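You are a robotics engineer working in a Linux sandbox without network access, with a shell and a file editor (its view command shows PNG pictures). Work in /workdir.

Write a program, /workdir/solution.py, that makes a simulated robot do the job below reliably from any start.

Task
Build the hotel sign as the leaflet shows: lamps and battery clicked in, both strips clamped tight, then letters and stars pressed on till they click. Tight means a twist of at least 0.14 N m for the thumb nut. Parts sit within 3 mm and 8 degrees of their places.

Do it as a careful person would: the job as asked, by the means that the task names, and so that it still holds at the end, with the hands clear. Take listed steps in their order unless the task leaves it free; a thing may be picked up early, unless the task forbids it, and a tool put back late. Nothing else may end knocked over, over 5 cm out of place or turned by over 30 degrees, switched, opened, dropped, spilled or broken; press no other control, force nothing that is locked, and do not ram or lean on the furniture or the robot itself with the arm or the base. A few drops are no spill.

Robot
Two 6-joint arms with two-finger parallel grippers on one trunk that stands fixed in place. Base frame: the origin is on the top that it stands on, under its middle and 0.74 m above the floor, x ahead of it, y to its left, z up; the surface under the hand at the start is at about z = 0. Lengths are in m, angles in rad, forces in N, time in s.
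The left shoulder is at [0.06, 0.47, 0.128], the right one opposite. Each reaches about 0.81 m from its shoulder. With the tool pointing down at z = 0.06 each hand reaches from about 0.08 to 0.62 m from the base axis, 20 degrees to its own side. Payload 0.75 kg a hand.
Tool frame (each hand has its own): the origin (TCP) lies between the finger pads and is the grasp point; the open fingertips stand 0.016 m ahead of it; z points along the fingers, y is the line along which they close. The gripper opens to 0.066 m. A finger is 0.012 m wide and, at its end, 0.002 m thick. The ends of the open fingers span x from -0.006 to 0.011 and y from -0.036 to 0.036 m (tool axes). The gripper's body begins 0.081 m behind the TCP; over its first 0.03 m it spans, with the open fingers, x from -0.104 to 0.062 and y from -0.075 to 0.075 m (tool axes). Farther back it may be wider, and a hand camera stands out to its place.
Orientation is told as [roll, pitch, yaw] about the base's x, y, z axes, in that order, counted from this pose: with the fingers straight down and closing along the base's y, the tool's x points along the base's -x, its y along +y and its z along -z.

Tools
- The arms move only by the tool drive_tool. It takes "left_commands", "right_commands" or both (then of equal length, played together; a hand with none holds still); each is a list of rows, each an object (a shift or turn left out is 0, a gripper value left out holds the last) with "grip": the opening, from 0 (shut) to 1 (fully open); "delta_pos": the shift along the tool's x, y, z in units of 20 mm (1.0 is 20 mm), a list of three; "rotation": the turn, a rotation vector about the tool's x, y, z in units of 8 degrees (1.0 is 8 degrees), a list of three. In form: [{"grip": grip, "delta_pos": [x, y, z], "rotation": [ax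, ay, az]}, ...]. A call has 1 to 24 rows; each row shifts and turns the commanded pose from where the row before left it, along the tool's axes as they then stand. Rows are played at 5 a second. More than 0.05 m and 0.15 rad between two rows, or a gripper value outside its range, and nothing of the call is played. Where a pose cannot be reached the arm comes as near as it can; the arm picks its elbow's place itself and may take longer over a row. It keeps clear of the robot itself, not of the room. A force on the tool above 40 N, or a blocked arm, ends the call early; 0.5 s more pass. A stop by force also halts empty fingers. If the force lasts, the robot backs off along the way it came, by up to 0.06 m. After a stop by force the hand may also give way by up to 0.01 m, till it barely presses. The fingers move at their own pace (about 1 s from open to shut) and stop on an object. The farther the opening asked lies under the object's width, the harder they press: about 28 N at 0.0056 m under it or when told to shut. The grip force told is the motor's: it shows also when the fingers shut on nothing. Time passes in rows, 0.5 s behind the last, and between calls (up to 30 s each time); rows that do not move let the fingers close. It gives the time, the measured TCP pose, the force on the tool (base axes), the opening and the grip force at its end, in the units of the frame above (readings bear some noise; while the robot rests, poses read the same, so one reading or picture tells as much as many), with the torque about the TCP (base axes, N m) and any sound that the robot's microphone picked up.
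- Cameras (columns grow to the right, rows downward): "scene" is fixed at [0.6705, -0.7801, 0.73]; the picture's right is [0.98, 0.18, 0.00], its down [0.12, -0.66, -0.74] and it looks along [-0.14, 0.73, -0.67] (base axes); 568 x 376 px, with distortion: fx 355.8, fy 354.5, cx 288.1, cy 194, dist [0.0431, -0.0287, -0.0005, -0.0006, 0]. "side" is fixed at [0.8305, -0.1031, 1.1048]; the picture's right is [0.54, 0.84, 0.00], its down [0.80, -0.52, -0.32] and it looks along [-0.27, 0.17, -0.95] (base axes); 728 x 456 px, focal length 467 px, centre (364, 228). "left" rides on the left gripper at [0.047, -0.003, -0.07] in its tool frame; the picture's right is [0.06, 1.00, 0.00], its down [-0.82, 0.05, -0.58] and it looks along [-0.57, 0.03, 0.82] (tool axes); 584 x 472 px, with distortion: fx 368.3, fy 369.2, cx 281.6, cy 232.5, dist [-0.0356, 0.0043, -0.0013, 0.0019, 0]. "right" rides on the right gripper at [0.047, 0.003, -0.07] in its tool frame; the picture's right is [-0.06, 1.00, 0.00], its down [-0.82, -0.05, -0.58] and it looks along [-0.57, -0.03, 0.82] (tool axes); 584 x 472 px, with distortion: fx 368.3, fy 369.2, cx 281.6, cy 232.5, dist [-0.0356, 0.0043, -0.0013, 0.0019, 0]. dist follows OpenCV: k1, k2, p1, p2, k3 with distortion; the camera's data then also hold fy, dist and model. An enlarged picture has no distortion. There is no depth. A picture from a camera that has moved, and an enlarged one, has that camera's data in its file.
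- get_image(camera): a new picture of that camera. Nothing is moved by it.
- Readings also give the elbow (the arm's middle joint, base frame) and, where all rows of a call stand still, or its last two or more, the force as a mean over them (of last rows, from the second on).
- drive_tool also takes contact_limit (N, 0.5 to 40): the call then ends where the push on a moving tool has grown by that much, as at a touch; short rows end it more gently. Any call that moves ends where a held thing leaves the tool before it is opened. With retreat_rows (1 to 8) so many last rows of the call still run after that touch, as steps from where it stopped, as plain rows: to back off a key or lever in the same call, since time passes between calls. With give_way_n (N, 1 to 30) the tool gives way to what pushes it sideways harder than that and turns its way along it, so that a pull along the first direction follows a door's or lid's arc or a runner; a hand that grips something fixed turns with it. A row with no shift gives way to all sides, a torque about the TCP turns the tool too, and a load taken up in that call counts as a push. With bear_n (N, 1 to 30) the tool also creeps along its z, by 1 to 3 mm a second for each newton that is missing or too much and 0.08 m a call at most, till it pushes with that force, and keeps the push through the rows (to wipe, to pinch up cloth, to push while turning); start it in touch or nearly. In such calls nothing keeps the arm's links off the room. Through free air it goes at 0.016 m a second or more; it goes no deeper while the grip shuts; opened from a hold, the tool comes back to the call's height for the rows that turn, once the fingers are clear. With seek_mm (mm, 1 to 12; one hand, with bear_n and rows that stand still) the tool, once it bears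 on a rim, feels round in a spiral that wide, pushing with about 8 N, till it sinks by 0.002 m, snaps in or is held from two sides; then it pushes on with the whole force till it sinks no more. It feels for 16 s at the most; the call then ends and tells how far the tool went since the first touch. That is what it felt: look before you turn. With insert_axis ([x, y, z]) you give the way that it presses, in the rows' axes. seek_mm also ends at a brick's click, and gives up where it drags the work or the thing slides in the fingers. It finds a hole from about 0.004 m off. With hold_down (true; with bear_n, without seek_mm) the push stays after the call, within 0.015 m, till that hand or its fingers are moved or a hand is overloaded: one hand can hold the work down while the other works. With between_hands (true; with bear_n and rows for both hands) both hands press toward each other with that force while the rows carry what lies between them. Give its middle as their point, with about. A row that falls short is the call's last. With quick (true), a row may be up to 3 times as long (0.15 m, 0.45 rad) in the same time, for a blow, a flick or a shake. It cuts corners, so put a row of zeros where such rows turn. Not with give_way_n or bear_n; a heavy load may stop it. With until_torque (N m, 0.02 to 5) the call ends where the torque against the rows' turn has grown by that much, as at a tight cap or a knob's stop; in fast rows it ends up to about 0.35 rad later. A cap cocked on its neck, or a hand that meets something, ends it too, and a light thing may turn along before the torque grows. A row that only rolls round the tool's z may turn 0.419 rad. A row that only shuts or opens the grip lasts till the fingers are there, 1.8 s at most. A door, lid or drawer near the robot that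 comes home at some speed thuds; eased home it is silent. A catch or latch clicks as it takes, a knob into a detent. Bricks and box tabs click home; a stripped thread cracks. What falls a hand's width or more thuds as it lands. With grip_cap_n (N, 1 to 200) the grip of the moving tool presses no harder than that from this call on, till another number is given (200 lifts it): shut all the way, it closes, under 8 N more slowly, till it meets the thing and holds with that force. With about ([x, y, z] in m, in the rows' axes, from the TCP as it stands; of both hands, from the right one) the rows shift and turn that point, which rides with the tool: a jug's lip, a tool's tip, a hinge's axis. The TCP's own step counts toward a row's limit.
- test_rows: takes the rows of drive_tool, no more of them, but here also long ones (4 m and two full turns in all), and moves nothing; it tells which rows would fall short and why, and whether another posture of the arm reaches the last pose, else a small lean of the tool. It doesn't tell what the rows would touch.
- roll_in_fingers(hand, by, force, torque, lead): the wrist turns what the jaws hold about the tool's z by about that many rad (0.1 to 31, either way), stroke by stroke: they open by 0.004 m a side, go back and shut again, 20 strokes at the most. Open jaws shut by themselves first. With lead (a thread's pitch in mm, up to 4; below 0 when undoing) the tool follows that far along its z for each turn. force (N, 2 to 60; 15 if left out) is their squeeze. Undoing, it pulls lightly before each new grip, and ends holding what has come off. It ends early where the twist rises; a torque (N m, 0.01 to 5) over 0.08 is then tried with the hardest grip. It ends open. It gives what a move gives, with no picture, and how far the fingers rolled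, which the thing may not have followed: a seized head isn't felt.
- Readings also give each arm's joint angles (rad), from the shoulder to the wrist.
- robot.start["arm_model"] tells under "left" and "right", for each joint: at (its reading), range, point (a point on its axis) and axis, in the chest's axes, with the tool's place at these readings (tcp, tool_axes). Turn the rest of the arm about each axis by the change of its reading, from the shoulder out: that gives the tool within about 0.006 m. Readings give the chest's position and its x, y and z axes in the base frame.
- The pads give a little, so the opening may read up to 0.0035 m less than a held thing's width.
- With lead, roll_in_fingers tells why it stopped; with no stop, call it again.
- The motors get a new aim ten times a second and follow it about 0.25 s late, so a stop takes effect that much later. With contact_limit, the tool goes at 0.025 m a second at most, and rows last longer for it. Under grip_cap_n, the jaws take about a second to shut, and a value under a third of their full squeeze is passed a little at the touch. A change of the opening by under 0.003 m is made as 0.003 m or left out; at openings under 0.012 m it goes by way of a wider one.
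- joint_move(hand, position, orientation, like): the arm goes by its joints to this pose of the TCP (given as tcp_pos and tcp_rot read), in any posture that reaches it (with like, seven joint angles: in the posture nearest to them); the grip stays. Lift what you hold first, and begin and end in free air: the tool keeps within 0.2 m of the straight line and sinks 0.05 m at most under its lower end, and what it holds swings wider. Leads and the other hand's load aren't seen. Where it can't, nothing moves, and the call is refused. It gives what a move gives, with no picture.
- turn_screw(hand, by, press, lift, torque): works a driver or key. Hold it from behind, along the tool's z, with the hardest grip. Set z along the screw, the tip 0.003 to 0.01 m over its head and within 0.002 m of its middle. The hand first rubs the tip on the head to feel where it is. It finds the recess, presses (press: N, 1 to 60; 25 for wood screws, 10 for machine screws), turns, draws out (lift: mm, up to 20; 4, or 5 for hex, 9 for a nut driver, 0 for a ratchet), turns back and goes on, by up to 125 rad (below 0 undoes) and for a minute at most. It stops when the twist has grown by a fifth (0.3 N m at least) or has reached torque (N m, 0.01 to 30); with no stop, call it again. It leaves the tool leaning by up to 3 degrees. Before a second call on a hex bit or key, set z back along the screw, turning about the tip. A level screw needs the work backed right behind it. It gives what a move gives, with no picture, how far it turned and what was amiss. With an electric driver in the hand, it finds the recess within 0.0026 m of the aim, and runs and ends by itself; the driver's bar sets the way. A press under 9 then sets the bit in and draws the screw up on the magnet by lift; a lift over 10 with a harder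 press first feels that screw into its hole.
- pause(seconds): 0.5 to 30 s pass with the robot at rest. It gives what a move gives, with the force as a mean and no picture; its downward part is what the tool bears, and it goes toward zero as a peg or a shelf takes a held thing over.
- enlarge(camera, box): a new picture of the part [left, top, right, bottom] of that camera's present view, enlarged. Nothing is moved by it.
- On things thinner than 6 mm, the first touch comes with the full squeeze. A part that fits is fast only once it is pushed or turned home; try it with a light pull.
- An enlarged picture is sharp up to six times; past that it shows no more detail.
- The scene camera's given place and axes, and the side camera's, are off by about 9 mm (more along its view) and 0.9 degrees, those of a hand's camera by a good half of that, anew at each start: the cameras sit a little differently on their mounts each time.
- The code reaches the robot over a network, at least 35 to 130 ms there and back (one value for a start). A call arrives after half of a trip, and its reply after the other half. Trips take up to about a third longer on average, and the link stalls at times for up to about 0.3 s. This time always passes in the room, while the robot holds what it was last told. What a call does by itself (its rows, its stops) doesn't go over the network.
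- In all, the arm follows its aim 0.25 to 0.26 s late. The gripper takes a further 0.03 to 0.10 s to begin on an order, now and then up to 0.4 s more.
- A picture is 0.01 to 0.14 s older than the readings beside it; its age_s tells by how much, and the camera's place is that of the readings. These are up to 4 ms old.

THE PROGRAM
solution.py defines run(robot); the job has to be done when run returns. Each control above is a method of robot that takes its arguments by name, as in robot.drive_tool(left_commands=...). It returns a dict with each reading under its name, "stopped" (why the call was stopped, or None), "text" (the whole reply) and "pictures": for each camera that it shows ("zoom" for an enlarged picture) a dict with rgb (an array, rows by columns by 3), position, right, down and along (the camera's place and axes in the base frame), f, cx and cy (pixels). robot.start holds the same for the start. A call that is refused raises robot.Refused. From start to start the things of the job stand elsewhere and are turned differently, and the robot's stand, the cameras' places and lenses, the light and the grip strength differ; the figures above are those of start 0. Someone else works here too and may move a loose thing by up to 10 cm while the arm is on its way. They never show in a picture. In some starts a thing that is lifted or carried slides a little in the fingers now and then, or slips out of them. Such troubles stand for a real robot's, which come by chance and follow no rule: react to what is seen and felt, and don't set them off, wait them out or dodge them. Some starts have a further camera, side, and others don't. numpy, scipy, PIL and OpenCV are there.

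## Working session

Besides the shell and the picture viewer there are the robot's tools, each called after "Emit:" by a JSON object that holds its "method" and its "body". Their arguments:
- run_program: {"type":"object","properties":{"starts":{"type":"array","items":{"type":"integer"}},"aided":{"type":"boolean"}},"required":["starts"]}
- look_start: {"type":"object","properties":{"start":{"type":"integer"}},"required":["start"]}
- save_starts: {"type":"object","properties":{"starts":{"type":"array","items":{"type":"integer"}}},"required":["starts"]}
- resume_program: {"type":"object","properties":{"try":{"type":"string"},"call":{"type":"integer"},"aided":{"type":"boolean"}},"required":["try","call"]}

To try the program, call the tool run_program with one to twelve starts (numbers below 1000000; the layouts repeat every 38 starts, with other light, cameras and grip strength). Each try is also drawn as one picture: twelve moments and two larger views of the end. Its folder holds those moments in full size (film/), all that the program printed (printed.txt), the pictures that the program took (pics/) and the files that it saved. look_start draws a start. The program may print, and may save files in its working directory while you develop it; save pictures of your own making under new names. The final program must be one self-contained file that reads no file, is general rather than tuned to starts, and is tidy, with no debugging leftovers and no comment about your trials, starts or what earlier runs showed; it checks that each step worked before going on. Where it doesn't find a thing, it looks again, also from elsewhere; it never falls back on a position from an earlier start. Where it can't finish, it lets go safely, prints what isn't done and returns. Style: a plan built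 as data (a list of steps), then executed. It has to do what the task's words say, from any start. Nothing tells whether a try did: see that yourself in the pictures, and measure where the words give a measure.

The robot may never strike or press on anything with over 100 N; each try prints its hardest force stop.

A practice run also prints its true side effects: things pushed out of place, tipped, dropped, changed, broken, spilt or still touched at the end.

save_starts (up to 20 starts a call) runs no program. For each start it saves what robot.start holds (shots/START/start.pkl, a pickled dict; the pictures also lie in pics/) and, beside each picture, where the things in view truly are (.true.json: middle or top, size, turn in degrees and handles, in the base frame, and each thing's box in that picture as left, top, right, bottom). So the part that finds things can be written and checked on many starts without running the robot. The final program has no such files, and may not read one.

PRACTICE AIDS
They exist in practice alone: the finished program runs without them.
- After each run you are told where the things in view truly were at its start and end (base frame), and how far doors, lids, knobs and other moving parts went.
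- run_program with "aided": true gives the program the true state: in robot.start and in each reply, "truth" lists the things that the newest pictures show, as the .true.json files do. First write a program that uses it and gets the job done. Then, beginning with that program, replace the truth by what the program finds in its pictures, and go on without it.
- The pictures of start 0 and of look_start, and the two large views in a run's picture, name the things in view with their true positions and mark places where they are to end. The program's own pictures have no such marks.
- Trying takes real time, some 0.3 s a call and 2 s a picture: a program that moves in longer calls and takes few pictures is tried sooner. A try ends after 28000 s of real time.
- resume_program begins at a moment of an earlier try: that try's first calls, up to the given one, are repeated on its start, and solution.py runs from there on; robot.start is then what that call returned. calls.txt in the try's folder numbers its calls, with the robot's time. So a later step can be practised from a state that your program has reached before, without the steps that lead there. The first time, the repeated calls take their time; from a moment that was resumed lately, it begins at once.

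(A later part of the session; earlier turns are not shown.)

Emit:
{"method": "run_program", "body": {"starts": [42,44,46,47,48,49,50,53]}}

```text
start 42: the program ran to its end; ended at 1510 s after 1151 calls; force stops 0; side effects: none; picture: runs/035_start42/film.png
truly, at the start (base frame, m): light box case middle [0.529, -0.056, 0.024], turned 153.0 degrees; letter strip middle [0.536, -0.339, 0.022], turned -179.0 degrees; star strip middle [0.538, -0.421, 0.022], turned -179.0 degrees; clamp bar middle [0.458, -0.267, 0.02], turned 85.0 degrees; clamp bar middle [0.464, -0.224, 0.02], turned 91.0 degrees; lamp module middle [0.417, 0.215, 0.013], turned 90.0 degrees; lamp module middle [0.344, 0.416, 0.007], turned 112.0 degrees; lamp module middle [0.368, 0.305, 0.01], turned -22.0 degrees; lamp module middle [0.428, 0.384, 0.013], turned -147.0 degrees; battery pack middle [0.59, -0.25, 0.014], turned 91.0 degrees; thumb nut middle [0.655, -0.274, 0.013], turned 91.0 degrees; thumb nut middle [0.654, -0.222, 0.013], turned 91.0 degrees; h-shaped letter middle [0.561, 0.302, 0.013], turned 99.0 degrees; o-shaped letter middle [0.624, 0.235, 0.013], turned 128.0 degrees; t-shaped letter middle [0.634, 0.411, 0.013], turned 33.0 degrees; e-shaped letter middle [0.549, 0.172, 0.013], turned 172.0 degrees
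truly, at the end (base frame, m): light box case middle [0.402, -0.02, 0.024], turned 103.0 degrees; letter strip middle [0.435, -0.012, 0.028], turned 103.0 degrees; star strip middle [0.368, -0.028, 0.028], turned 103.0 degrees; clamp bar middle [0.371, 0.107, 0.031], turned 103.0 degrees; clamp bar middle [0.432, -0.148, 0.031], turned -77.0 degrees; lamp module middle [0.374, -0.058, 0.013], turned 103.0 degrees; lamp module middle [0.436, -0.012, 0.013], turned -77.0 degrees; lamp module middle [0.453, -0.086, 0.013], turned 103.0 degrees; lamp module middle [0.418, 0.062, 0.013], turned -77.0 degrees; battery pack middle [0.354, 0.032, 0.014], turned 103.0 degrees; thumb nut middle [0.432, -0.148, 0.042], turned -148.0 degrees; thumb nut middle [0.372, 0.107, 0.042], turned 130.0 degrees; h-shaped letter middle [0.456, -0.102, 0.034], turned -76.0 degrees; o-shaped letter middle [0.446, -0.057, 0.034], turned 103.0 degrees; t-shaped letter middle [0.435, -0.012, 0.034], turned 103.0 degrees; e-shaped letter middle [0.425, 0.033, 0.034], turned 103.0 degrees
The thumb nut is tight; the wrist read a twist of 0.41 N m.
The thumb nut is tight; the wrist read a twist of 0.41 N m.
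press on the T: the T has slid in the fingers
press on the star: the star hasn't come down on its seat
DONE

start 44: the program ran to its end; ended at 1554 s after 1167 calls; force stops 1, the hardest at 40 N; side effects: none; picture: runs/035_start44/film.png
truly, at the start (base frame, m): light box case middle [0.561, -0.025, 0.024], turned 97.0 degrees; letter strip middle [0.53, -0.343, 0.022], turned 180.0 degrees; star strip middle [0.53, -0.425, 0.022], turned 180.0 degrees; clamp bar middle [0.433, -0.281, 0.018], turned -81.0 degrees; clamp bar middle [0.46, -0.227, 0.02], turned 90.0 degrees; lamp module middle [0.381, 0.205, 0.011], turned 130.0 degrees; lamp module middle [0.394, 0.327, 0.013], turned -62.0 degrees; lamp module middle [0.438, 0.417, 0.013], turned -73.0 degrees; lamp module middle [0.502, 0.43, 0.011], turned -117.0 degrees; battery pack middle [0.585, -0.255, 0.014], turned 90.0 degrees; thumb nut middle [0.675, -0.28, 0.013], turned 158.0 degrees; thumb nut middle [0.622, -0.271, 0.013], turned 89.0 degrees; h-shaped letter middle [0.571, 0.301, 0.013], turned 92.0 degrees; o-shaped letter middle [0.648, 0.224, 0.013], turned 92.0 degrees; t-shaped letter middle [0.63, 0.404, 0.013], turned 149.0 degrees; e-shaped letter middle [0.553, 0.202, 0.013], turned 115.0 degrees
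truly, at the end (base frame, m): light box case middle [0.427, -0.007, 0.024], turned 97.0 degrees; letter strip middle [0.463, -0.002, 0.028], turned 97.0 degrees; star strip middle [0.393, -0.011, 0.028], turned 97.0 degrees; clamp bar middle [0.412, 0.124, 0.031], turned -83.0 degrees; clamp bar middle [0.443, -0.137, 0.031], turned -83.0 degrees; lamp module middle [0.396, -0.041, 0.013], turned 97.0 degrees; lamp module middle [0.462, -0.002, 0.013], turned 97.0 degrees; lamp module middle [0.453, 0.073, 0.013], turned -83.0 degrees; lamp module middle [0.471, -0.078, 0.013], turned 97.0 degrees; battery pack middle [0.385, 0.051, 0.014], turned -83.0 degrees; thumb nut middle [0.411, 0.123, 0.042], turned -162.0 degrees; thumb nut middle [0.444, -0.137, 0.042], turned 141.0 degrees; h-shaped letter middle [0.474, -0.093, 0.034], turned -83.0 degrees; o-shaped letter middle [0.468, -0.047, 0.034], turned 97.0 degrees; t-shaped letter middle [0.463, -0.002, 0.034], turned 97.0 degrees; e-shaped letter middle [0.457, 0.044, 0.034], turned 97.0 degrees
click in a lamp: the lamp isn't where it was
The thumb nut is tight; the wrist read a twist of 0.39 N m.
The thumb nut is tight; the wrist read a twist of 0.43 N m.
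DONE

start 46: the program ran to its end; ended at 1556 s after 1162 calls; force stops 2, the hardest at 44 N; side effects: none; picture: runs/035_start46/film.png
truly, at the start (base frame, m): light box case middle [0.533, -0.023, 0.024], turned -106.0 degrees; letter strip middle [0.53, -0.343, 0.022], turned 180.0 degrees; star strip middle [0.53, -0.425, 0.022], turned 180.0 degrees; clamp bar middle [0.46, -0.279, 0.02], turned 90.0 degrees; clamp bar middle [0.46, -0.227, 0.02], turned 90.0 degrees; lamp module middle [0.489, 0.155, 0.009], turned 0.0 degrees; lamp module middle [0.365, 0.42, 0.01], turned -148.0 degrees; lamp module middle [0.451, 0.381, 0.013], turned 119.0 degrees; lamp module middle [0.389, 0.364, 0.013], turned 132.0 degrees; battery pack middle [0.562, -0.252, 0.014], turned 120.0 degrees; thumb nut middle [0.65, -0.28, 0.013], turned 90.0 degrees; thumb nut middle [0.613, -0.29, 0.013], turned 11.0 degrees; h-shaped letter middle [0.63, 0.293, 0.013], turned -35.0 degrees; o-shaped letter middle [0.598, 0.167, 0.013], turned -173.0 degrees; t-shaped letter middle [0.624, 0.354, 0.013], turned -76.0 degrees; e-shaped letter middle [0.52, 0.248, 0.013], turned -171.0 degrees
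truly, at the end (base frame, m): light box case middle [0.449, 0.002, 0.024], turned -95.0 degrees; letter strip middle [0.413, 0.004, 0.028], turned -95.0 degrees; star strip middle [0.483, -0.001, 0.028], turned -95.0 degrees; clamp bar middle [0.46, 0.132, 0.031], turned -95.0 degrees; clamp bar middle [0.437, -0.129, 0.031], turned -95.0 degrees; lamp module middle [0.486, 0.029, 0.013], turned -94.0 degrees; lamp module middle [0.407, -0.071, 0.013], turned 85.0 degrees; lamp module middle [0.414, 0.005, 0.013], turned 85.0 degrees; lamp module middle [0.42, 0.081, 0.013], turned -95.0 degrees; battery pack middle [0.478, -0.063, 0.014], turned 85.0 degrees; thumb nut middle [0.438, -0.129, 0.042], turned -61.0 degrees; thumb nut middle [0.459, 0.133, 0.042], turned -166.0 degrees; h-shaped letter middle [0.421, 0.096, 0.034], turned -95.0 degrees; o-shaped letter middle [0.417, 0.05, 0.034], turned -95.0 degrees; t-shaped letter middle [0.413, 0.004, 0.034], turned -95.0 degrees; e-shaped letter middle [0.409, -0.041, 0.034], turned -95.0 degrees
The thumb nut is tight; the wrist read a twist of 0.32 N m.
The thumb nut is tight; the wrist read a twist of 0.33 N m.
DONE

start 47: the program ran to its end; ended at 1452 s after 1107 calls; force stops 0; side effects: none; picture: runs/035_start47/film.png
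truly, at the start (base frame, m): light box case middle [0.6, -0.011, 0.024], turned 65.0 degrees; letter strip middle [0.53, -0.343, 0.022], turned 180.0 degrees; star strip middle [0.53, -0.425, 0.022], turned 180.0 degrees; clamp bar middle [0.46, -0.279, 0.02], turned 90.0 degrees; clamp bar middle [0.46, -0.227, 0.02], turned 90.0 degrees; lamp module middle [0.439, 0.172, 0.013], turned -90.0 degrees; lamp module middle [0.381, 0.297, 0.013], turned 74.0 degrees; lamp module middle [0.378, 0.388, 0.012], turned -34.0 degrees; lamp module middle [0.477, 0.398, 0.013], turned 42.0 degrees; battery pack middle [0.567, -0.272, 0.014], turned -167.0 degrees; thumb nut middle [0.65, -0.28, 0.013], turned 90.0 degrees; thumb nut middle [0.65, -0.228, 0.013], turned 90.0 degrees; h-shaped letter middle [0.567, 0.295, 0.013], turned 90.0 degrees; o-shaped letter middle [0.567, 0.194, 0.013], turned 134.0 degrees; t-shaped letter middle [0.612, 0.359, 0.013], turned -171.0 degrees; e-shaped letter middle [0.499, 0.202, 0.013], turned 156.0 degrees
truly, at the end (base frame, m): light box case middle [0.418, 0.0, 0.024], turned 100.0 degrees; letter strip middle [0.452, 0.006, 0.028], turned 100.0 degrees; star strip middle [0.383, -0.006, 0.028], turned 101.0 degrees; clamp bar middle [0.442, -0.128, 0.031], turned -79.0 degrees; clamp bar middle [0.394, 0.128, 0.031], turned 101.0 degrees; lamp module middle [0.388, -0.036, 0.013], turned -79.0 degrees; lamp module middle [0.438, 0.081, 0.013], turned 101.0 degrees; lamp module middle [0.466, -0.069, 0.013], turned 101.0 degrees; lamp module middle [0.452, 0.006, 0.013], turned 100.0 degrees; battery pack middle [0.372, 0.054, 0.014], turned 100.0 degrees; thumb nut middle [0.441, -0.129, 0.042], turned -172.0 degrees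; thumb nut middle [0.394, 0.129, 0.042], turned 162.0 degrees; h-shaped letter middle [0.468, -0.085, 0.034], turned -80.0 degrees; o-shaped letter middle [0.46, -0.04, 0.034], turned 100.0 degrees; t-shaped letter middle [0.452, 0.006, 0.034], turned 100.0 degrees; e-shaped letter middle [0.443, 0.051, 0.034], turned 100.0 degrees
The thumb nut is tight; the wrist read a twist of 0.28 N m.
The thumb nut is tight; the wrist read a twist of 0.42 N m.
DONE

start 48: the program ran to its end; ended at 1402 s after 962 calls; force stops 0; side effects: none; picture: runs/035_start48/film.png
truly, at the start (base frame, m): light box case middle [0.545, -0.125, 0.024], turned -37.0 degrees; letter strip middle [0.53, -0.443, 0.022], turned 180.0 degrees; star strip middle [0.53, -0.525, 0.022], turned 180.0 degrees; clamp bar middle [0.46, -0.379, 0.02], turned 90.0 degrees; clamp bar middle [0.46, -0.327, 0.02], turned 90.0 degrees; lamp module middle [0.414, 0.093, 0.013], turned 87.0 degrees; lamp module middle [0.373, 0.227, 0.011], turned 123.0 degrees; lamp module middle [0.388, 0.297, 0.013], turned -134.0 degrees; lamp module middle [0.515, 0.315, 0.013], turned -69.0 degrees; battery pack middle [0.585, -0.355, 0.014], turned 90.0 degrees; thumb nut middle [0.65, -0.38, 0.013], turned 90.0 degrees; thumb nut middle [0.65, -0.328, 0.013], turned 90.0 degrees; h-shaped letter middle [0.567, 0.317, 0.013], turned 160.0 degrees; o-shaped letter middle [0.512, 0.109, 0.013], turned 124.0 degrees; t-shaped letter middle [0.643, 0.313, 0.013], turned 45.0 degrees; e-shaped letter middle [0.438, 0.172, 0.013], turned -6.0 degrees
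truly, at the end (base frame, m): light box case middle [0.385, -0.096, 0.024], turned -77.0 degrees; letter strip middle [0.351, -0.103, 0.028], turned -77.0 degrees; star strip middle [0.419, -0.088, 0.028], turned -77.0 degrees; clamp bar middle [0.416, -0.223, 0.031], turned -77.0 degrees; clamp bar middle [0.355, 0.032, 0.031], turned 103.0 degrees; lamp module middle [0.412, -0.058, 0.013], turned 103.0 degrees; lamp module middle [0.334, -0.03, 0.013], turned -76.0 degrees; lamp module middle [0.351, -0.104, 0.013], turned 103.0 degrees; lamp module middle [0.369, -0.178, 0.013], turned 103.0 degrees; battery pack middle [0.434, -0.148, 0.014], turned 103.0 degrees; thumb nut middle [0.355, 0.032, 0.042], turned -166.0 degrees; thumb nut middle [0.416, -0.223, 0.042], turned -49.0 degrees; h-shaped letter middle [0.33, -0.014, 0.034], turned -76.0 degrees; o-shaped letter middle [0.341, -0.059, 0.034], turned 103.0 degrees; t-shaped letter middle [0.351, -0.103, 0.034], turned -76.0 degrees; e-shaped letter middle [0.362, -0.148, 0.034], turned -77.0 degrees
The thumb nut is tight; the wrist read a twist of 0.39 N m.
The thumb nut is tight; the wrist read a twist of 0.34 N m.
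DONE

start 49: the program ran to its end; ended at 660 s after 518 calls; force stops 1, the hardest at 40 N; side effects: none; picture: runs/035_start49/film.png
truly, at the start (base frame, m): light box case middle [0.529, -0.011, 0.024], turned -27.0 degrees; letter strip middle [0.53, -0.293, 0.022], turned 180.0 degrees; star strip middle [0.53, -0.375, 0.022], turned 180.0 degrees; clamp bar middle [0.46, -0.229, 0.02], turned 90.0 degrees; clamp bar middle [0.46, -0.177, 0.02], turned 90.0 degrees; lamp module middle [0.378, 0.261, 0.012], turned 179.0 degrees; lamp module middle [0.461, 0.345, 0.013], turned 90.0 degrees; lamp module middle [0.399, 0.453, 0.013], turned 59.0 degrees; lamp module middle [0.492, 0.425, 0.013], turned 90.0 degrees; battery pack middle [0.559, -0.2, 0.014], turned 2.0 degrees; thumb nut middle [0.64, -0.222, 0.013], turned -25.0 degrees; thumb nut middle [0.65, -0.178, 0.013], turned 90.0 degrees; h-shaped letter middle [0.571, 0.451, 0.013], turned 12.0 degrees; o-shaped letter middle [0.642, 0.25, 0.013], turned 16.0 degrees; t-shaped letter middle [0.648, 0.474, 0.012], turned 90.0 degrees; e-shaped letter middle [0.479, 0.273, 0.013], turned -51.0 degrees
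truly, at the end (base frame, m): light box case middle [0.422, 0.046, 0.024], turned -93.0 degrees; letter strip middle [0.42, 0.038, 0.034], turned -64.0 degrees; star strip middle [0.53, -0.375, 0.022], turned 180.0 degrees; clamp bar middle [0.46, -0.229, 0.02], turned 90.0 degrees; clamp bar middle [0.46, -0.177, 0.02], turned 90.0 degrees; lamp module middle [0.387, 0.049, 0.013], turned -93.0 degrees; lamp module middle [0.382, -0.027, 0.013], turned 87.0 degrees; lamp module middle [0.459, 0.074, 0.013], turned 87.0 degrees; lamp module middle [0.392, 0.124, 0.013], turned -93.0 degrees; battery pack middle [0.453, -0.018, 0.014], turned -93.0 degrees; thumb nut middle [0.64, -0.222, 0.013], turned -25.0 degrees; thumb nut middle [0.65, -0.178, 0.013], turned 90.0 degrees; h-shaped letter middle [0.571, 0.451, 0.013], turned 12.0 degrees; o-shaped letter middle [0.642, 0.25, 0.013], turned 16.0 degrees; t-shaped letter middle [0.648, 0.474, 0.012], turned 90.0 degrees; e-shaped letter middle [0.479, 0.273, 0.013], turned -51.0 degrees
lay on the letter strip: the letter strip doesn't go on
lay on the letter strip: the letter strip isn't where it was
lay on the letter strip: the case can't be made out
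lay on the letter strip: the case can't be made out
lay on the letter strip: the case can't be made out
lay on the letter strip: the case can't be made out
lay on the letter strip: the case can't be made out
lay on the letter strip: the case can't be made out
FAILED at 8 lay on the letter strip

start 50: the program ran to its end; ended at 1416 s after 1125 calls; force stops 0; side effects: none; picture: runs/035_start50/film.png
truly, at the start (base frame, m): light box case middle [0.588, -0.076, 0.024], turned 98.0 degrees; letter strip middle [0.53, -0.393, 0.022], turned 180.0 degrees; star strip middle [0.53, -0.475, 0.022], turned 180.0 degrees; clamp bar middle [0.46, -0.329, 0.02], turned 90.0 degrees; clamp bar middle [0.46, -0.277, 0.02], turned 90.0 degrees; lamp module middle [0.439, 0.133, 0.013], turned 68.0 degrees; lamp module middle [0.45, 0.328, 0.013], turned 32.0 degrees; lamp module middle [0.343, 0.372, 0.007], turned -60.0 degrees; lamp module middle [0.514, 0.375, 0.011], turned -66.0 degrees; battery pack middle [0.585, -0.305, 0.014], turned 90.0 degrees; thumb nut middle [0.671, -0.318, 0.013], turned -134.0 degrees; thumb nut middle [0.65, -0.278, 0.013], turned 90.0 degrees; h-shaped letter middle [0.572, 0.241, 0.013], turned 89.0 degrees; o-shaped letter middle [0.646, 0.16, 0.013], turned 89.0 degrees; t-shaped letter middle [0.631, 0.321, 0.013], turned 160.0 degrees; e-shaped letter middle [0.583, 0.113, 0.013], turned 152.0 degrees
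truly, at the end (base frame, m): light box case middle [0.384, -0.049, 0.024], turned 88.0 degrees; letter strip middle [0.42, -0.05, 0.028], turned 88.0 degrees; star strip middle [0.349, -0.048, 0.028], turned 88.0 degrees; clamp bar middle [0.39, 0.082, 0.031], turned -92.0 degrees; clamp bar middle [0.379, -0.18, 0.031], turned 88.0 degrees; lamp module middle [0.347, -0.077, 0.013], turned 87.0 degrees; lamp module middle [0.419, -0.05, 0.013], turned 88.0 degrees; lamp module middle [0.422, 0.026, 0.013], turned -92.0 degrees; lamp module middle [0.415, -0.126, 0.013], turned 88.0 degrees; battery pack middle [0.351, 0.015, 0.014], turned 88.0 degrees; thumb nut middle [0.378, -0.18, 0.042], turned -26.0 degrees; thumb nut middle [0.389, 0.082, 0.042], turned 83.0 degrees; h-shaped letter middle [0.416, -0.142, 0.034], turned 88.0 degrees; o-shaped letter middle [0.418, -0.096, 0.034], turned 88.0 degrees; t-shaped letter middle [0.42, -0.05, 0.034], turned 87.0 degrees; e-shaped letter middle [0.421, -0.004, 0.034], turned 87.0 degrees
The thumb nut is tight; the wrist read a twist of 0.38 N m.
The thumb nut is tight; the wrist read a twist of 0.34 N m.
DONE

start 53: the program ran to its end; ended at 4705 s after 2791 calls; force stops 0; side effects: none; picture: runs/035_start53/film.png
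truly, at the start (base frame, m): light box case middle [0.544, -0.182, 0.024], turned 8.0 degrees; letter strip middle [0.53, -0.443, 0.022], turned 180.0 degrees; star strip middle [0.53, -0.525, 0.022], turned 180.0 degrees; clamp bar middle [0.46, -0.379, 0.02], turned 90.0 degrees; clamp bar middle [0.46, -0.327, 0.02], turned 90.0 degrees; lamp module middle [0.554, 0.134, 0.013], turned 83.0 degrees; lamp module middle [0.346, 0.209, 0.007], turned -60.0 degrees; lamp module middle [0.418, 0.254, 0.013], turned 1.0 degrees; lamp module middle [0.478, 0.272, 0.013], turned 119.0 degrees; battery pack middle [0.565, -0.328, 0.014], turned 75.0 degrees; thumb nut middle [0.65, -0.38, 0.013], turned 90.0 degrees; thumb nut middle [0.65, -0.328, 0.013], turned 90.0 degrees; h-shaped letter middle [0.551, 0.21, 0.013], turned 173.0 degrees; o-shaped letter middle [0.61, 0.06, 0.011], turned -146.0 degrees; t-shaped letter middle [0.666, 0.31, 0.013], turned 105.0 degrees; e-shaped letter middle [0.437, 0.189, 0.013], turned 11.0 degrees
truly, at the end (base frame, m): light box case middle [0.544, -0.182, 0.024], turned 8.0 degrees; letter strip middle [0.53, -0.443, 0.022], turned 180.0 degrees; star strip middle [0.53, -0.525, 0.022], turned 180.0 degrees; clamp bar middle [0.46, -0.379, 0.02], turned 90.0 degrees; clamp bar middle [0.46, -0.327, 0.02], turned 90.0 degrees; lamp module middle [0.554, 0.134, 0.013], turned 83.0 degrees; lamp module middle [0.346, 0.209, 0.007], turned -60.0 degrees; lamp module middle [0.418, 0.254, 0.013], turned 1.0 degrees; lamp module middle [0.478, 0.272, 0.013], turned 119.0 degrees; battery pack middle [0.565, -0.328, 0.014], turned 75.0 degrees; thumb nut middle [0.65, -0.38, 0.013], turned 90.0 degrees; thumb nut middle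 [0.65, -0.328, 0.013], turned 90.0 degrees; h-shaped letter middle [0.551, 0.21, 0.013], turned 173.0 degrees; o-shaped letter middle [0.61, 0.06, 0.011], turned -146.0 degrees; t-shaped letter middle [0.666, 0.31, 0.013], turned 105.0 degrees; e-shaped letter middle [0.437, 0.189, 0.013], turned 11.0 degrees
look round: the left hand's camera can't make out the case
look round: the left hand's camera can't make out the case
look round: the left hand's camera can't make out the case
look round: the left hand's camera can't make out the case
look round: the left hand's camera can't make out the case
look round: the left hand's camera can't make out the case
look round: the left hand's camera can't make out the case
look round: the left hand's camera can't make out the case
FAILED at 0 look round
```

```bash
cd /workdir && ls && wc -l src/*.py && grep -v '^     ' runs/035_start49/log.txt | grep -n 'STEP\|TROUBLE' | head -60
```

```text
__pycache__
ba.py
ba2.py
ba3.py
ba4.py
dev.py
err1.py
exp
lay.py
lay2.py
mk.sh
mont.py
pics
rect.py
runs
shots
sl.sh
solution.py
src
src_old
src_v10
src_v11
src_v12
src_v13
src_v14
src_v15
src_v2
src_v3
src_v4
src_v5
src_v6
src_v7
src_v8
src_v9
start0
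tmp
   124 src/a_math.py
   126 src/b_shape.py
   241 src/c_view.py
   170 src/d_models.py
   320 src/e_hand.py
   327 src/f_world.py
   207 src/g_scout.py
   450 src/h_plan.py
   508 src/i_build.py
    60 src/j_run.py
  2533 total
1:STEP 0 look round call 0 t 0.0 cpu 1 MB 115
16:STEP 1 set the case within reach call 43 t 43.1 cpu 39 MB 233
24:STEP 2 click in a lamp call 80 t 112.5 cpu 47 MB 241
37:STEP 3 click in a lamp call 110 t 147.8 cpu 50 MB 241
50:STEP 4 click in a lamp call 137 t 175.3 cpu 53 MB 241
63:STEP 5 click in a lamp call 164 t 202.8 cpu 57 MB 241
76:STEP 6 set the case within reach call 191 t 229.9 cpu 60 MB 241
78:STEP 7 click in the battery call 191 t 229.9 cpu 61 MB 241
91:STEP 8 lay on the letter strip call 222 t 271.2 cpu 65 MB 241
180:!!! TROUBLE in enter the letter strip doesn't go on v160
193:!!! TROUBLE in see_thing the letter strip isn't where it was v168
200:!!! TROUBLE in recover the case can't be made out v175
207:!!! TROUBLE in recover the case can't be made out v182
214:!!! TROUBLE in recover the case can't be made out v189
221:!!! TROUBLE in recover the case can't be made out v196
228:!!! TROUBLE in recover the case can't be made out v203
235:!!! TROUBLE in recover the case can't be made out v210
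```

```bash
cd /workdir && grep -v '^     ' runs/035_start53/log.txt | head -120 | cut -c1-220
```

```text
STEP 0 look round call 0 t 0.0 cpu 1 MB 115
  find {'leaflet': 1} leaflet [ 310 -122   20   95   59]
  find {'case': 1} case [ 547 -188    2    9    2]
   case 0.89 [ 545.9 -182.    -0.     7.7    0.1] err [-0.5 -0.1  0.4  1.2 -0.9  0.4] v001
   case 0.89 [ 546.4 -181.5   -0.     8.1    0.1] err [-0.8 -0.2  0.4  1.9 -0.9 -0.4] v002
   case 0.85 [ 546.3 -181.    -0.     8.     0.1] err [-0.7 -0.1  0.1  1.9 -0.7 -0.3] v003
   case 0.89 [ 546.1 -181.1   -0.     8.     0. ] err [-0.6 -0.1  0.2  2.  -0.7 -0.1] v004
  find {'leaflet': 1} leaflet [ 313 -124   10   94   60]
!!! TROUBLE in survey the left hand's camera can't make out the case v005
   case 0.90 [ 546.1 -181.3   -0.     8.2    0. ] err [-0.6 -0.1  0.2  2.  -0.7 -0.1] v006
  find {'board': 2} 
  find {'letter strip': 1, 'star strip': 1} 
  find {'star strip': 1, 'letter strip': 1, 'bar': 2, 'battery': 1, 'nut': 2, 'lamp': 4, 'H': 1, 'O': 1, 'T': 1, 'E': 1, 'L': 1, 'star': 3} 
  shots v007
!!! REFUSED joint_move it found no way there; nothing moved
  find {'board': 2} 
  find {'letter strip': 1, 'star strip': 1} 
  find {'star strip': 1, 'letter strip': 1, 'bar': 2, 'battery': 1, 'nut': 2, 'lamp': 4, 'H': 1, 'O': 1, 'T': 1, 'E': 1, 'L': 1, 'star': 3} 
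  shots v008
  find {'board': 2} 
  find {'letter strip': 1, 'star strip': 1} 
  find {'star strip': 1, 'letter strip': 1, 'bar': 2, 'battery': 1, 'nut': 2, 'lamp': 4, 'H': 1, 'O': 1, 'T': 1, 'E': 1, 'L': 1, 'star': 3} 
  shots v009
!!! REFUSED joint_move it found no way there; nothing moved
  find {'board': 2} 
  find {'letter strip': 1, 'star strip': 1} 
  find {'star strip': 1, 'letter strip': 1, 'bar': 2, 'battery': 1, 'nut': 2, 'lamp': 4, 'H': 1, 'O': 1, 'T': 1, 'E': 1, 'L': 1, 'star': 3} 
  shots v010
  find {'board': 2} 
  find {'letter strip': 1, 'star strip': 1} 
  find {'star strip': 1, 'letter strip': 1, 'bar': 2, 'battery': 1, 'nut': 2, 'lamp': 4, 'H': 1, 'O': 1, 'T': 1, 'E': 1, 'L': 1, 'star': 3} 
  shots v011
  find {'board': 2} 
  find {'letter strip': 1, 'star strip': 1} 
  find {'star strip': 1, 'letter strip': 1, 'bar': 2, 'battery': 1, 'nut': 2, 'lamp': 4, 'H': 1, 'O': 1, 'T': 1, 'E': 1, 'L': 1, 'star': 3} E [416 197   6  19   1] | star [371  64   7 -72  15]
  shots v012
  confirm E True 0.72 [430.3 184.4   8.3  19.1   0.8] v013
  confirm star True 0.73 [372.6  56.4   5.3 -72.4  12.7] v014
  confirm E True 0.69 [433.7 183.8   7.4  19.3   0.8] v015
  confirm star True 0.71 [370.4  56.3   4.5 -72.2  14.6] v016
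  find {'board': 2} board [525 218   0   8   3]
  find {'letter strip': 1, 'star strip': 1} 
  find {'star strip': 1, 'letter strip': 1, 'bar': 2, 'battery': 1, 'nut': 2, 'lamp': 4, 'H': 1, 'O': 1, 'T': 1, 'L': 1, 'star': 2} lamp [340 208   0 128   3] | star [393  65   7 144  11] | lamp [ 405  263    4 -170    1
  shots v017
  confirm board False 0.47 [525.2 217.9   0.2   7.9   2.5] v018
  confirm lamp True 0.74 [346.7 203.2  -3.6 126.7   0.3] v019
  confirm star True 0.73 [378.2  54.4   4.  143.5  11.3] v020
  confirm lamp False 0.55 [ 404.9  262.6    3.7 -170.3    1. ] v021
  confirm star False 0.19 [490.  214.2   4.1 170.3   2.4] v022
  confirm T False 0.42 [437.4 208.9  15.8 130.5  98.6] v023
  confirm nut False 0.17 [507.4 242.6  14.6   0.3  32.2] v024
  find {'board': 2} 
  find {'letter strip': 1, 'star strip': 1} 
  find {'star strip': 1, 'letter strip': 1, 'bar': 2, 'battery': 1, 'nut': 2, 'lamp': 3, 'H': 1, 'O': 1, 'T': 1, 'L': 1, 'star': 1} battery [ 456 -152   15    8   87] | T [ 466 -227   35 -103  104] | lamp [ 444 -168   24
  shots v025
  confirm battery True 0.70 [ 456.1 -150.6   -0.4    8.3   88.2] v026
  confirm T False 0.36 [ 465.7 -227.2   35.  -103.3  104.3] v027
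  confirm lamp True 0.62 [ 445.9 -167.2   28.6    8.2   89.3] v028
  confirm E True 0.72 [440.5 178.9   8.   17.7   2.7] v029
  confirm lamp True 0.79 [350.5 198.1   1.3 126.8   1.3] v030
  find {'board': 2} 
  find {'letter strip': 1, 'star strip': 1} 
  find {'star strip': 1, 'letter strip': 1, 'bar': 2, 'nut': 2, 'lamp': 2, 'H': 1, 'O': 1, 'T': 1, 'L': 1, 'star': 1} lamp [437 258  12  10   5] | lamp [370 204   7 128   5] | L [482 182  -2 -74   6]
  shots v031
  confirm lamp True 0.78 [423.1 242.9   5.8   7.5   2. ] v032
  confirm lamp False 0.19 [369.6 203.8   6.5 128.2   4.8] v033
  confirm L False 0.06 [481.8 181.7  -2.5 -73.5   5.6] v034
!!! REFUSED joint_move it found no way there; nothing moved
  find {'board': 2} 
  find {'letter strip': 1, 'star strip': 1} 
  find {'star strip': 1, 'letter strip': 1, 'bar': 2, 'nut': 2, 'lamp': 1, 'H': 1, 'O': 1, 'T': 1, 'L': 1, 'star': 1} nut [226 -59  10  83  89]
  shots v035
  confirm nut False 0.32 [225.8 -59.2  10.   83.3  89. ] v036
  find {'board': 2} 
  find {'letter strip': 1, 'star strip': 1} 
  find {'star strip': 1, 'letter strip': 1, 'bar': 2, 'nut': 2, 'lamp': 1, 'H': 1, 'O': 1, 'T': 1, 'L': 1, 'star': 1} 
  shots v037
  confirm E True 0.72 [434.4 183.4   7.4  18.9   1.5] v038
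  find {'board': 2} 
  find {'letter strip': 1, 'star strip': 1} 
  find {'star strip': 1, 'letter strip': 1, 'bar': 2, 'nut': 2, 'lamp': 1, 'H': 1, 'O': 1, 'T': 1, 'L': 1, 'star': 1} 
  shots v039
  confirm E True 0.70 [433.5 183.    7.1  19.4   0.9] v040
  confirm star True 0.69 [370.1  56.5   5.5 -72.2  15.1] v041
  confirm star True 0.76 [372.9  54.6   2.5 142.9   9. ] v042
  confirm lamp True 0.75 [415.7 247.7   6.8   9.2   0.9] v043
  find {'board': 2} board [525 217   0   8   2]
  find {'letter strip': 1, 'star strip': 1} 
  find {'star strip': 1, 'letter strip': 1, 'bar': 2, 'nut': 2, 'lamp': 1, 'H': 1, 'O': 1, 'T': 1, 'L': 1, 'star': 1} star [490 213   4  98   2] | lamp [ 406  262    2 -171    1] | T [440 208  13 129  99] | nut [508 242 
  shots v044
  confirm board False 0.52 [525.2 217.   -0.2   7.7   2.4] v045
  confirm star True 0.74 [499.1 189.8   3.5  97.7   5.3] v046
  confirm lamp True 0.46 [ 411.   249.9    2.5 -172.7   14.8] v047
  confirm T False 0.39 [440.1 208.4  12.7 129.1  98.8] v048
  confirm nut False 0.13 [508.1 242.2  13.9   0.4  32.7] v049
  find {'board': 2} 
  find {'letter strip': 1, 'star strip': 1} 
  find {'star strip': 1, 'letter strip': 1, 'bar': 2, 'nut': 2, 'H': 1, 'O': 1, 'T': 1, 'L': 1} nut [ 473 -219    6    7   76] | bar [ 477 -214   21   98   12] | H [ 472 -212   29 -172   73]
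  shots v050
  confirm nut False 0.27 [ 473.2 -218.9    6.3    7.3   76.1] v051
  confirm bar True 0.71 [ 484.4 -214.    43.2   98.2   24.5] v052
  confirm H False 0.24 [ 471.7 -212.    29.5 -172.4   73.2] v053
  confirm E True 0.71 [440.5 178.8   7.4  17.8   2.6] v054
  confirm lamp True 0.75 [346.6 201.9  -7.8 125.7   1.2] v055
  confirm lamp True 0.70 [419.2 249.2   5.9   8.6   2. ] v056
  confirm star True 0.72 [496.9 186.4   3.8  96.    1.3] v057
  confirm lamp True 0.75 [ 418.5  248.6   -1.4 -173.2    1.4] v058
  find {'board': 2} 
  find {'letter strip': 1, 'star strip': 1} 
  find {'star strip': 1, 'letter strip': 1, 'bar': 1, 'nut': 2, 'H': 1, 'O': 1, 'T': 1, 'L': 1} H [483 171   6 -52  37]
  shots v059
  confirm H False 0.16 [482.7 171.1   5.6 -51.5  36.9] v060
!!! REFUSED joint_move it found no way there; nothing moved
  find {'board': 2} 
  find {'letter strip': 1, 'star strip': 1} 
  find {'star strip': 1, 'letter strip': 1, 'bar': 1, 'nut': 2, 'H': 1, 'O': 1, 'T': 1, 'L': 1} 
  shots v061
  find {'board': 2} 
  find {'letter strip': 1, 'star strip': 1} 
  find {'star strip': 1, 'letter strip': 1, 'bar': 1, 'nut': 2, 'H': 1, 'O': 1, 'T': 1, 'L': 1} 
```

```bash
cd /workdir && cat src/g_scout.py
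```

```text
# ---------------------------------------------------------------- getting about and looking round

class Trouble(Exception):
    """Something did not go as it should; the step may be tried again."""


class OutOfReach(Trouble):
    """The case has to stand elsewhere for this step."""


# Views of the case (distance, slant, turn), and of each side of the table (x, y, distance).
CASE_VIEWS = ((0.25, 30, 0.9), (0.22, 45, 0), (0.25, 30, -0.9), (0.3, 15, 1.6), (0.3, 15, -1.6))
LOOKOUTS = ((0.52, 0.30, 0.42), (0.60, 0.18, 0.30), (0.60, 0.40, 0.30), (0.53, 0.50, 0.33), (0.40, 0.38, 0.30),
            (0.40, 0.14, 0.30))


class Scout:
    """Moves the hands through free air and keeps the picture of the world up to date."""

    def __init__(self, robot):
        self.robot, self.world = robot, World()
        self.hands = self.left, self.right = Hand(robot, "left"), Hand(robot, "right")
        self.calibration = Calibration(self.hands)
        self.expected = dict(COUNT)

    @property
    def case(self):
        return self.world.of("case")[0]

    def missing(self, *kinds):
        return {kind: self.expected[kind] - len(self.world.of(kind)) for kind in kinds or self.expected}

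    # moving

    def headroom(self, hand, path):
        """The least room that a hand and its load have along a path of joint angles."""
        relief = self.world.relief(hand.load)
        q = np.vstack([np.linspace(a, b, 4 + int(14 * np.abs(b - a).max())) for a, b in zip(path, path[1:])])
        T = hand.fk(q + hand.error)
        over, beside = relief.gaps(hand, T, hand.width)
        room = np.minimum(over[2] - 0.012, beside - 0.006)
        if hand.load:
            P = apply(T @ hand.hold, hand.load.shape.point[::7])
            room = np.minimum(room, np.minimum(P[..., 2] - relief.height(P, 5), relief.from_leaflet(P)).min(-1) - 0.012)
        return room.min() - min(room[0], room[-1], 0)

    def travel(self, hand, T):
        """Take a hand to T by its joints, raising the arm on the way as far as is needed."""
        for other in self.hands:
            if other is not hand:
                self.park(other)
        self.swing(hand, T)

    def swing(self, hand, T):
        self.rise(hand)
        start, goal, paths = hand.q, hand.joints_for(T), []
        for lift in (0, 0.08, 0.16, 0.3, 0.5):
            up = np.array([0, -lift, 0, 0, 0, 0])
            paths += [[start, goal]] if not lift else [[start, goal + up, goal], [start, start + up, goal],
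                                                        [start, start + up, goal + up, goal]]
        for q in max(paths, key=lambda path: min(self.headroom(hand, path), -1e-4))[1:]:
            q, hand.parked = np.clip(q, LOW, HIGH), False
            if hand.jump(q + hand.lag.mean(0))["stopped"] and norm(hand.q - q) > 0.1:
                raise Trouble(f"the arm was stopped on its way: {hand.reply['stopped']}")

    def rise(self, hand, height=CLEAR):
        start, way = hand.pose, height - hand.tip[2]
        if way > 0.008:
            hand.glide(above(start, min(way, 0.03)), above(start, way))

    def park(self, hand):
        if not hand.parked:
            self.swing(hand, tool_at((0.37, 0.45 * hand.side, 0.22), hand.side * -0.3))
            hand.parked = True

    # looking

    def viewpoint(self, hand, point, distance, slant=0.0, heading=None):
        """A pose from which the hand's camera has this point in its view."""
        yaw, lean, far = every(np.arange(24) * 15 * DEG, np.arange(-15, 41, 5) * DEG, (1, 1.2, 1.5))
        T = tool_at((0, 0, 0), yaw, lean)
        camera = T @ hand.mount
        ray = camera[:, :3, :3] @ unit(np.array([0, -0.1, 1]))
        T = shifted(T, np.asarray(point) - (distance * far)[:, None] * ray - camera[:, :3, 3])
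        cost = 3 * np.abs(np.arccos(-ray[:, 2]) - slant) + 4 * (far - 1) + 0.2 * np.abs(hand.ik(T) - hand.q).max(1)
        cost += 0.4 * self.world.relief().cost(hand, T, OPEN, 0.025)
        cost += np.where(apply(T, TIP[None])[:, 0, 2] < CLEAR, np.inf, 0)
        if heading is not None:
            cost += 2 * np.abs(wrap(yaw - heading))
        return T[cost.argmin()] if np.isfinite(cost.min()) else None

    def peek(self, hand, point, distance, slant=0.0, heading=None):
        """Go and take a picture of a point; a list with that picture, or an empty one."""
        T = self.viewpoint(hand, point, distance, slant, heading)
        if T is None:
            return []
        self.travel(hand, T)
        hand.spread()
        return [hand.look()]

    def see_case(self, hand, view, doubt=spread((3, 3, 0.5), (0.3, 0.3, 1)), moved=1.5, anew=True):
        """Find the case in a picture, anew if it isn't where it was, and learn from it. It may have
        been moved by about so many mm."""
        case = self.case
        unsure = self.calibration.unsure(hand, case.pose)
        fit = view.track(case.shape, case.pose, doubt + unsure)
        if anew and fit.support < 0.62:
            starts = [case.pose] + [T for _, T in self.world.guesses(view, case.kind, case.shape)[:3]]
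            starts += [T @ flat(0, 0, 0, math.pi) for T in starts[1:]]
            wide = spread((8, 8, 1), (0.3, 0.3, 3)) + unsure
            fits = [view.track(case.shape, level(T, 0), wide) for T in starts]
            other = max(fits, key=lambda f: f.support * f.share ** 0.3)
            fit = other if other.support > max(fit.support + 0.08, 0.6) else fit
        if fit.support < (0.5 if anew else 0.38):
            return None
        seen = self.calibration.learn(hand, view, fit, moved)
        case.pose = level(seen, 0)
        return seen

    def calibrate(self, hand):
        heading = math.atan2(*(self.case.pose[:3, 3] - hand.shoulder)[1::-1])
        seen = 0
        for distance, slant, turn in CASE_VIEWS:
            if seen < 3:
                for view in self.peek(hand, self.case.pose[:3, 3], distance, slant * DEG, heading + turn * hand.side):
                    seen += self.see_case(hand, view, moved=0) is not None
        if seen < 2:
            raise Trouble(f"the {hand.name} hand's camera can't make out the case")

    def find_case(self):
        for hand in (self.right, self.left):
            for y in (-0.04, -0.16, 0.08):
                for view in self.peek(hand, (0.52, y, 0), 0.36, 20 * DEG):
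                    if self.world.find([view], {"case": 1}, spread((5, 5, 8), (4, 4, 0))):
                        return self.see_case(hand, view, spread(8, 3))
        raise Trouble("the case is nowhere to be seen")

    def find_leaflet(self, hand):
        """The arms pass close over the leaflet's corners, so its place has to be known well."""
        world = self.world
        rough = world.of("leaflet")
        middle = np.mean([apply(t.pose, (0, 0.06, 0)) for t in rough], 0)
        for shift in (0, 0.12, -0.12):
            views = self.peek(hand, middle + (0, shift, 0), 0.36, 15 * DEG)
            if world.find(views, {"leaflet": 1}, spread((10, 4, 4), 1.5)):
                world.things = [t for t in world.things if t not in rough]
                return

    def find_all(self, views, anywhere=False):
        world = self.world
        for view in views:
            for leaflet in world.of("leaflet"):
                view.hide(leaflet.hull(view))
        world.find(views, self.missing("board"), spread((3, 3, 1), 1))
        world.find(views, self.missing(*RAILED[:2]), spread((3, 3, 8), 0), anywhere)
        world.mark_tray()
        world.find(views, {kind: n for kind, n in self.missing().items() if kind not in FURNITURE}, anywhere=anywhere)

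    def nearer(self, point):
        return min(self.hands, key=lambda hand: norm(point - hand.shoulder))

    def confirm(self, thing):
        """Look at a thing from near by; tells whether it is there."""
        distance = 0.15 + norm(thing.shape.high)
        return self.world.verify(self.peek(self.nearer(thing.middle), thing.middle, distance, 20 * DEG), thing)

    def seek(self, place, distance, slant, anywhere):
        """Look at a place for missing things. What is no longer seen there, or is seen anew, gets a closer look."""
        world = self.world
        for view in self.peek(self.nearer(place), place, distance, slant):
            for thing in world.doubtful(view) if anywhere else ():
                self.confirm(thing)
            known = list(world.things)
            self.find_all([view], anywhere)
            for thing in [t for t in world.things if t not in known]:
                self.confirm(thing)

    def hunt(self, kind, near, tries, anywhere):
        """Look for a missing thing from ever more places, beginning with those near a point."""
        places = [np.r_[near[:2], 0]] + list(stack(*every((0.3, 0.42, 0.54, 0.66), np.arange(-0.54, 0.55, 0.12)), 0))
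        for k, place in enumerate(sorted(places, key=lambda p: norm(p - places[0]))[:tries]):
            if self.missing(kind)[kind] > 0:
                self.seek(place, 0.25, 27 * DEG * (k % 2), anywhere)

    def home(self, kind):
        """The middle of the board on which a kind is handed out."""
        kin = [t.origin[:3, 3] for t in self.world.things if (t.kind in ON_TRAY) == (kind in ON_TRAY)]
        places = [t.pose[:3, 3] for t in self.world.of("board")] or [self.case.pose[:3, 3]]
        return max(places, key=lambda place: sum(norm(p - place) < 0.18 for p in kin))

    def survey(self):
        world = self.world
        if not world.find([View(self.robot.start["pictures"]["scene"])], {"leaflet": 1}, spread((12, 8, 8), 2)):
            world.things += [Thing("leaflet", leaning(x, y, 0)) for x in (0.29, 0.35) for y in (-0.17, 0.17)]
        self.find_case()
        views = []
        for hand in (self.right, self.left):
            self.calibrate(hand)
            if hand is self.right:
                self.find_leaflet(hand)
            views += [view for x, y, distance in LOOKOUTS for view in self.peek(hand, (x, y * hand.side, 0), distance)]
        self.find_all(views)
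        for kind in self.expected:
            if kind not in FURNITURE:
                self.hunt(kind, self.home(kind), 10, False)
```

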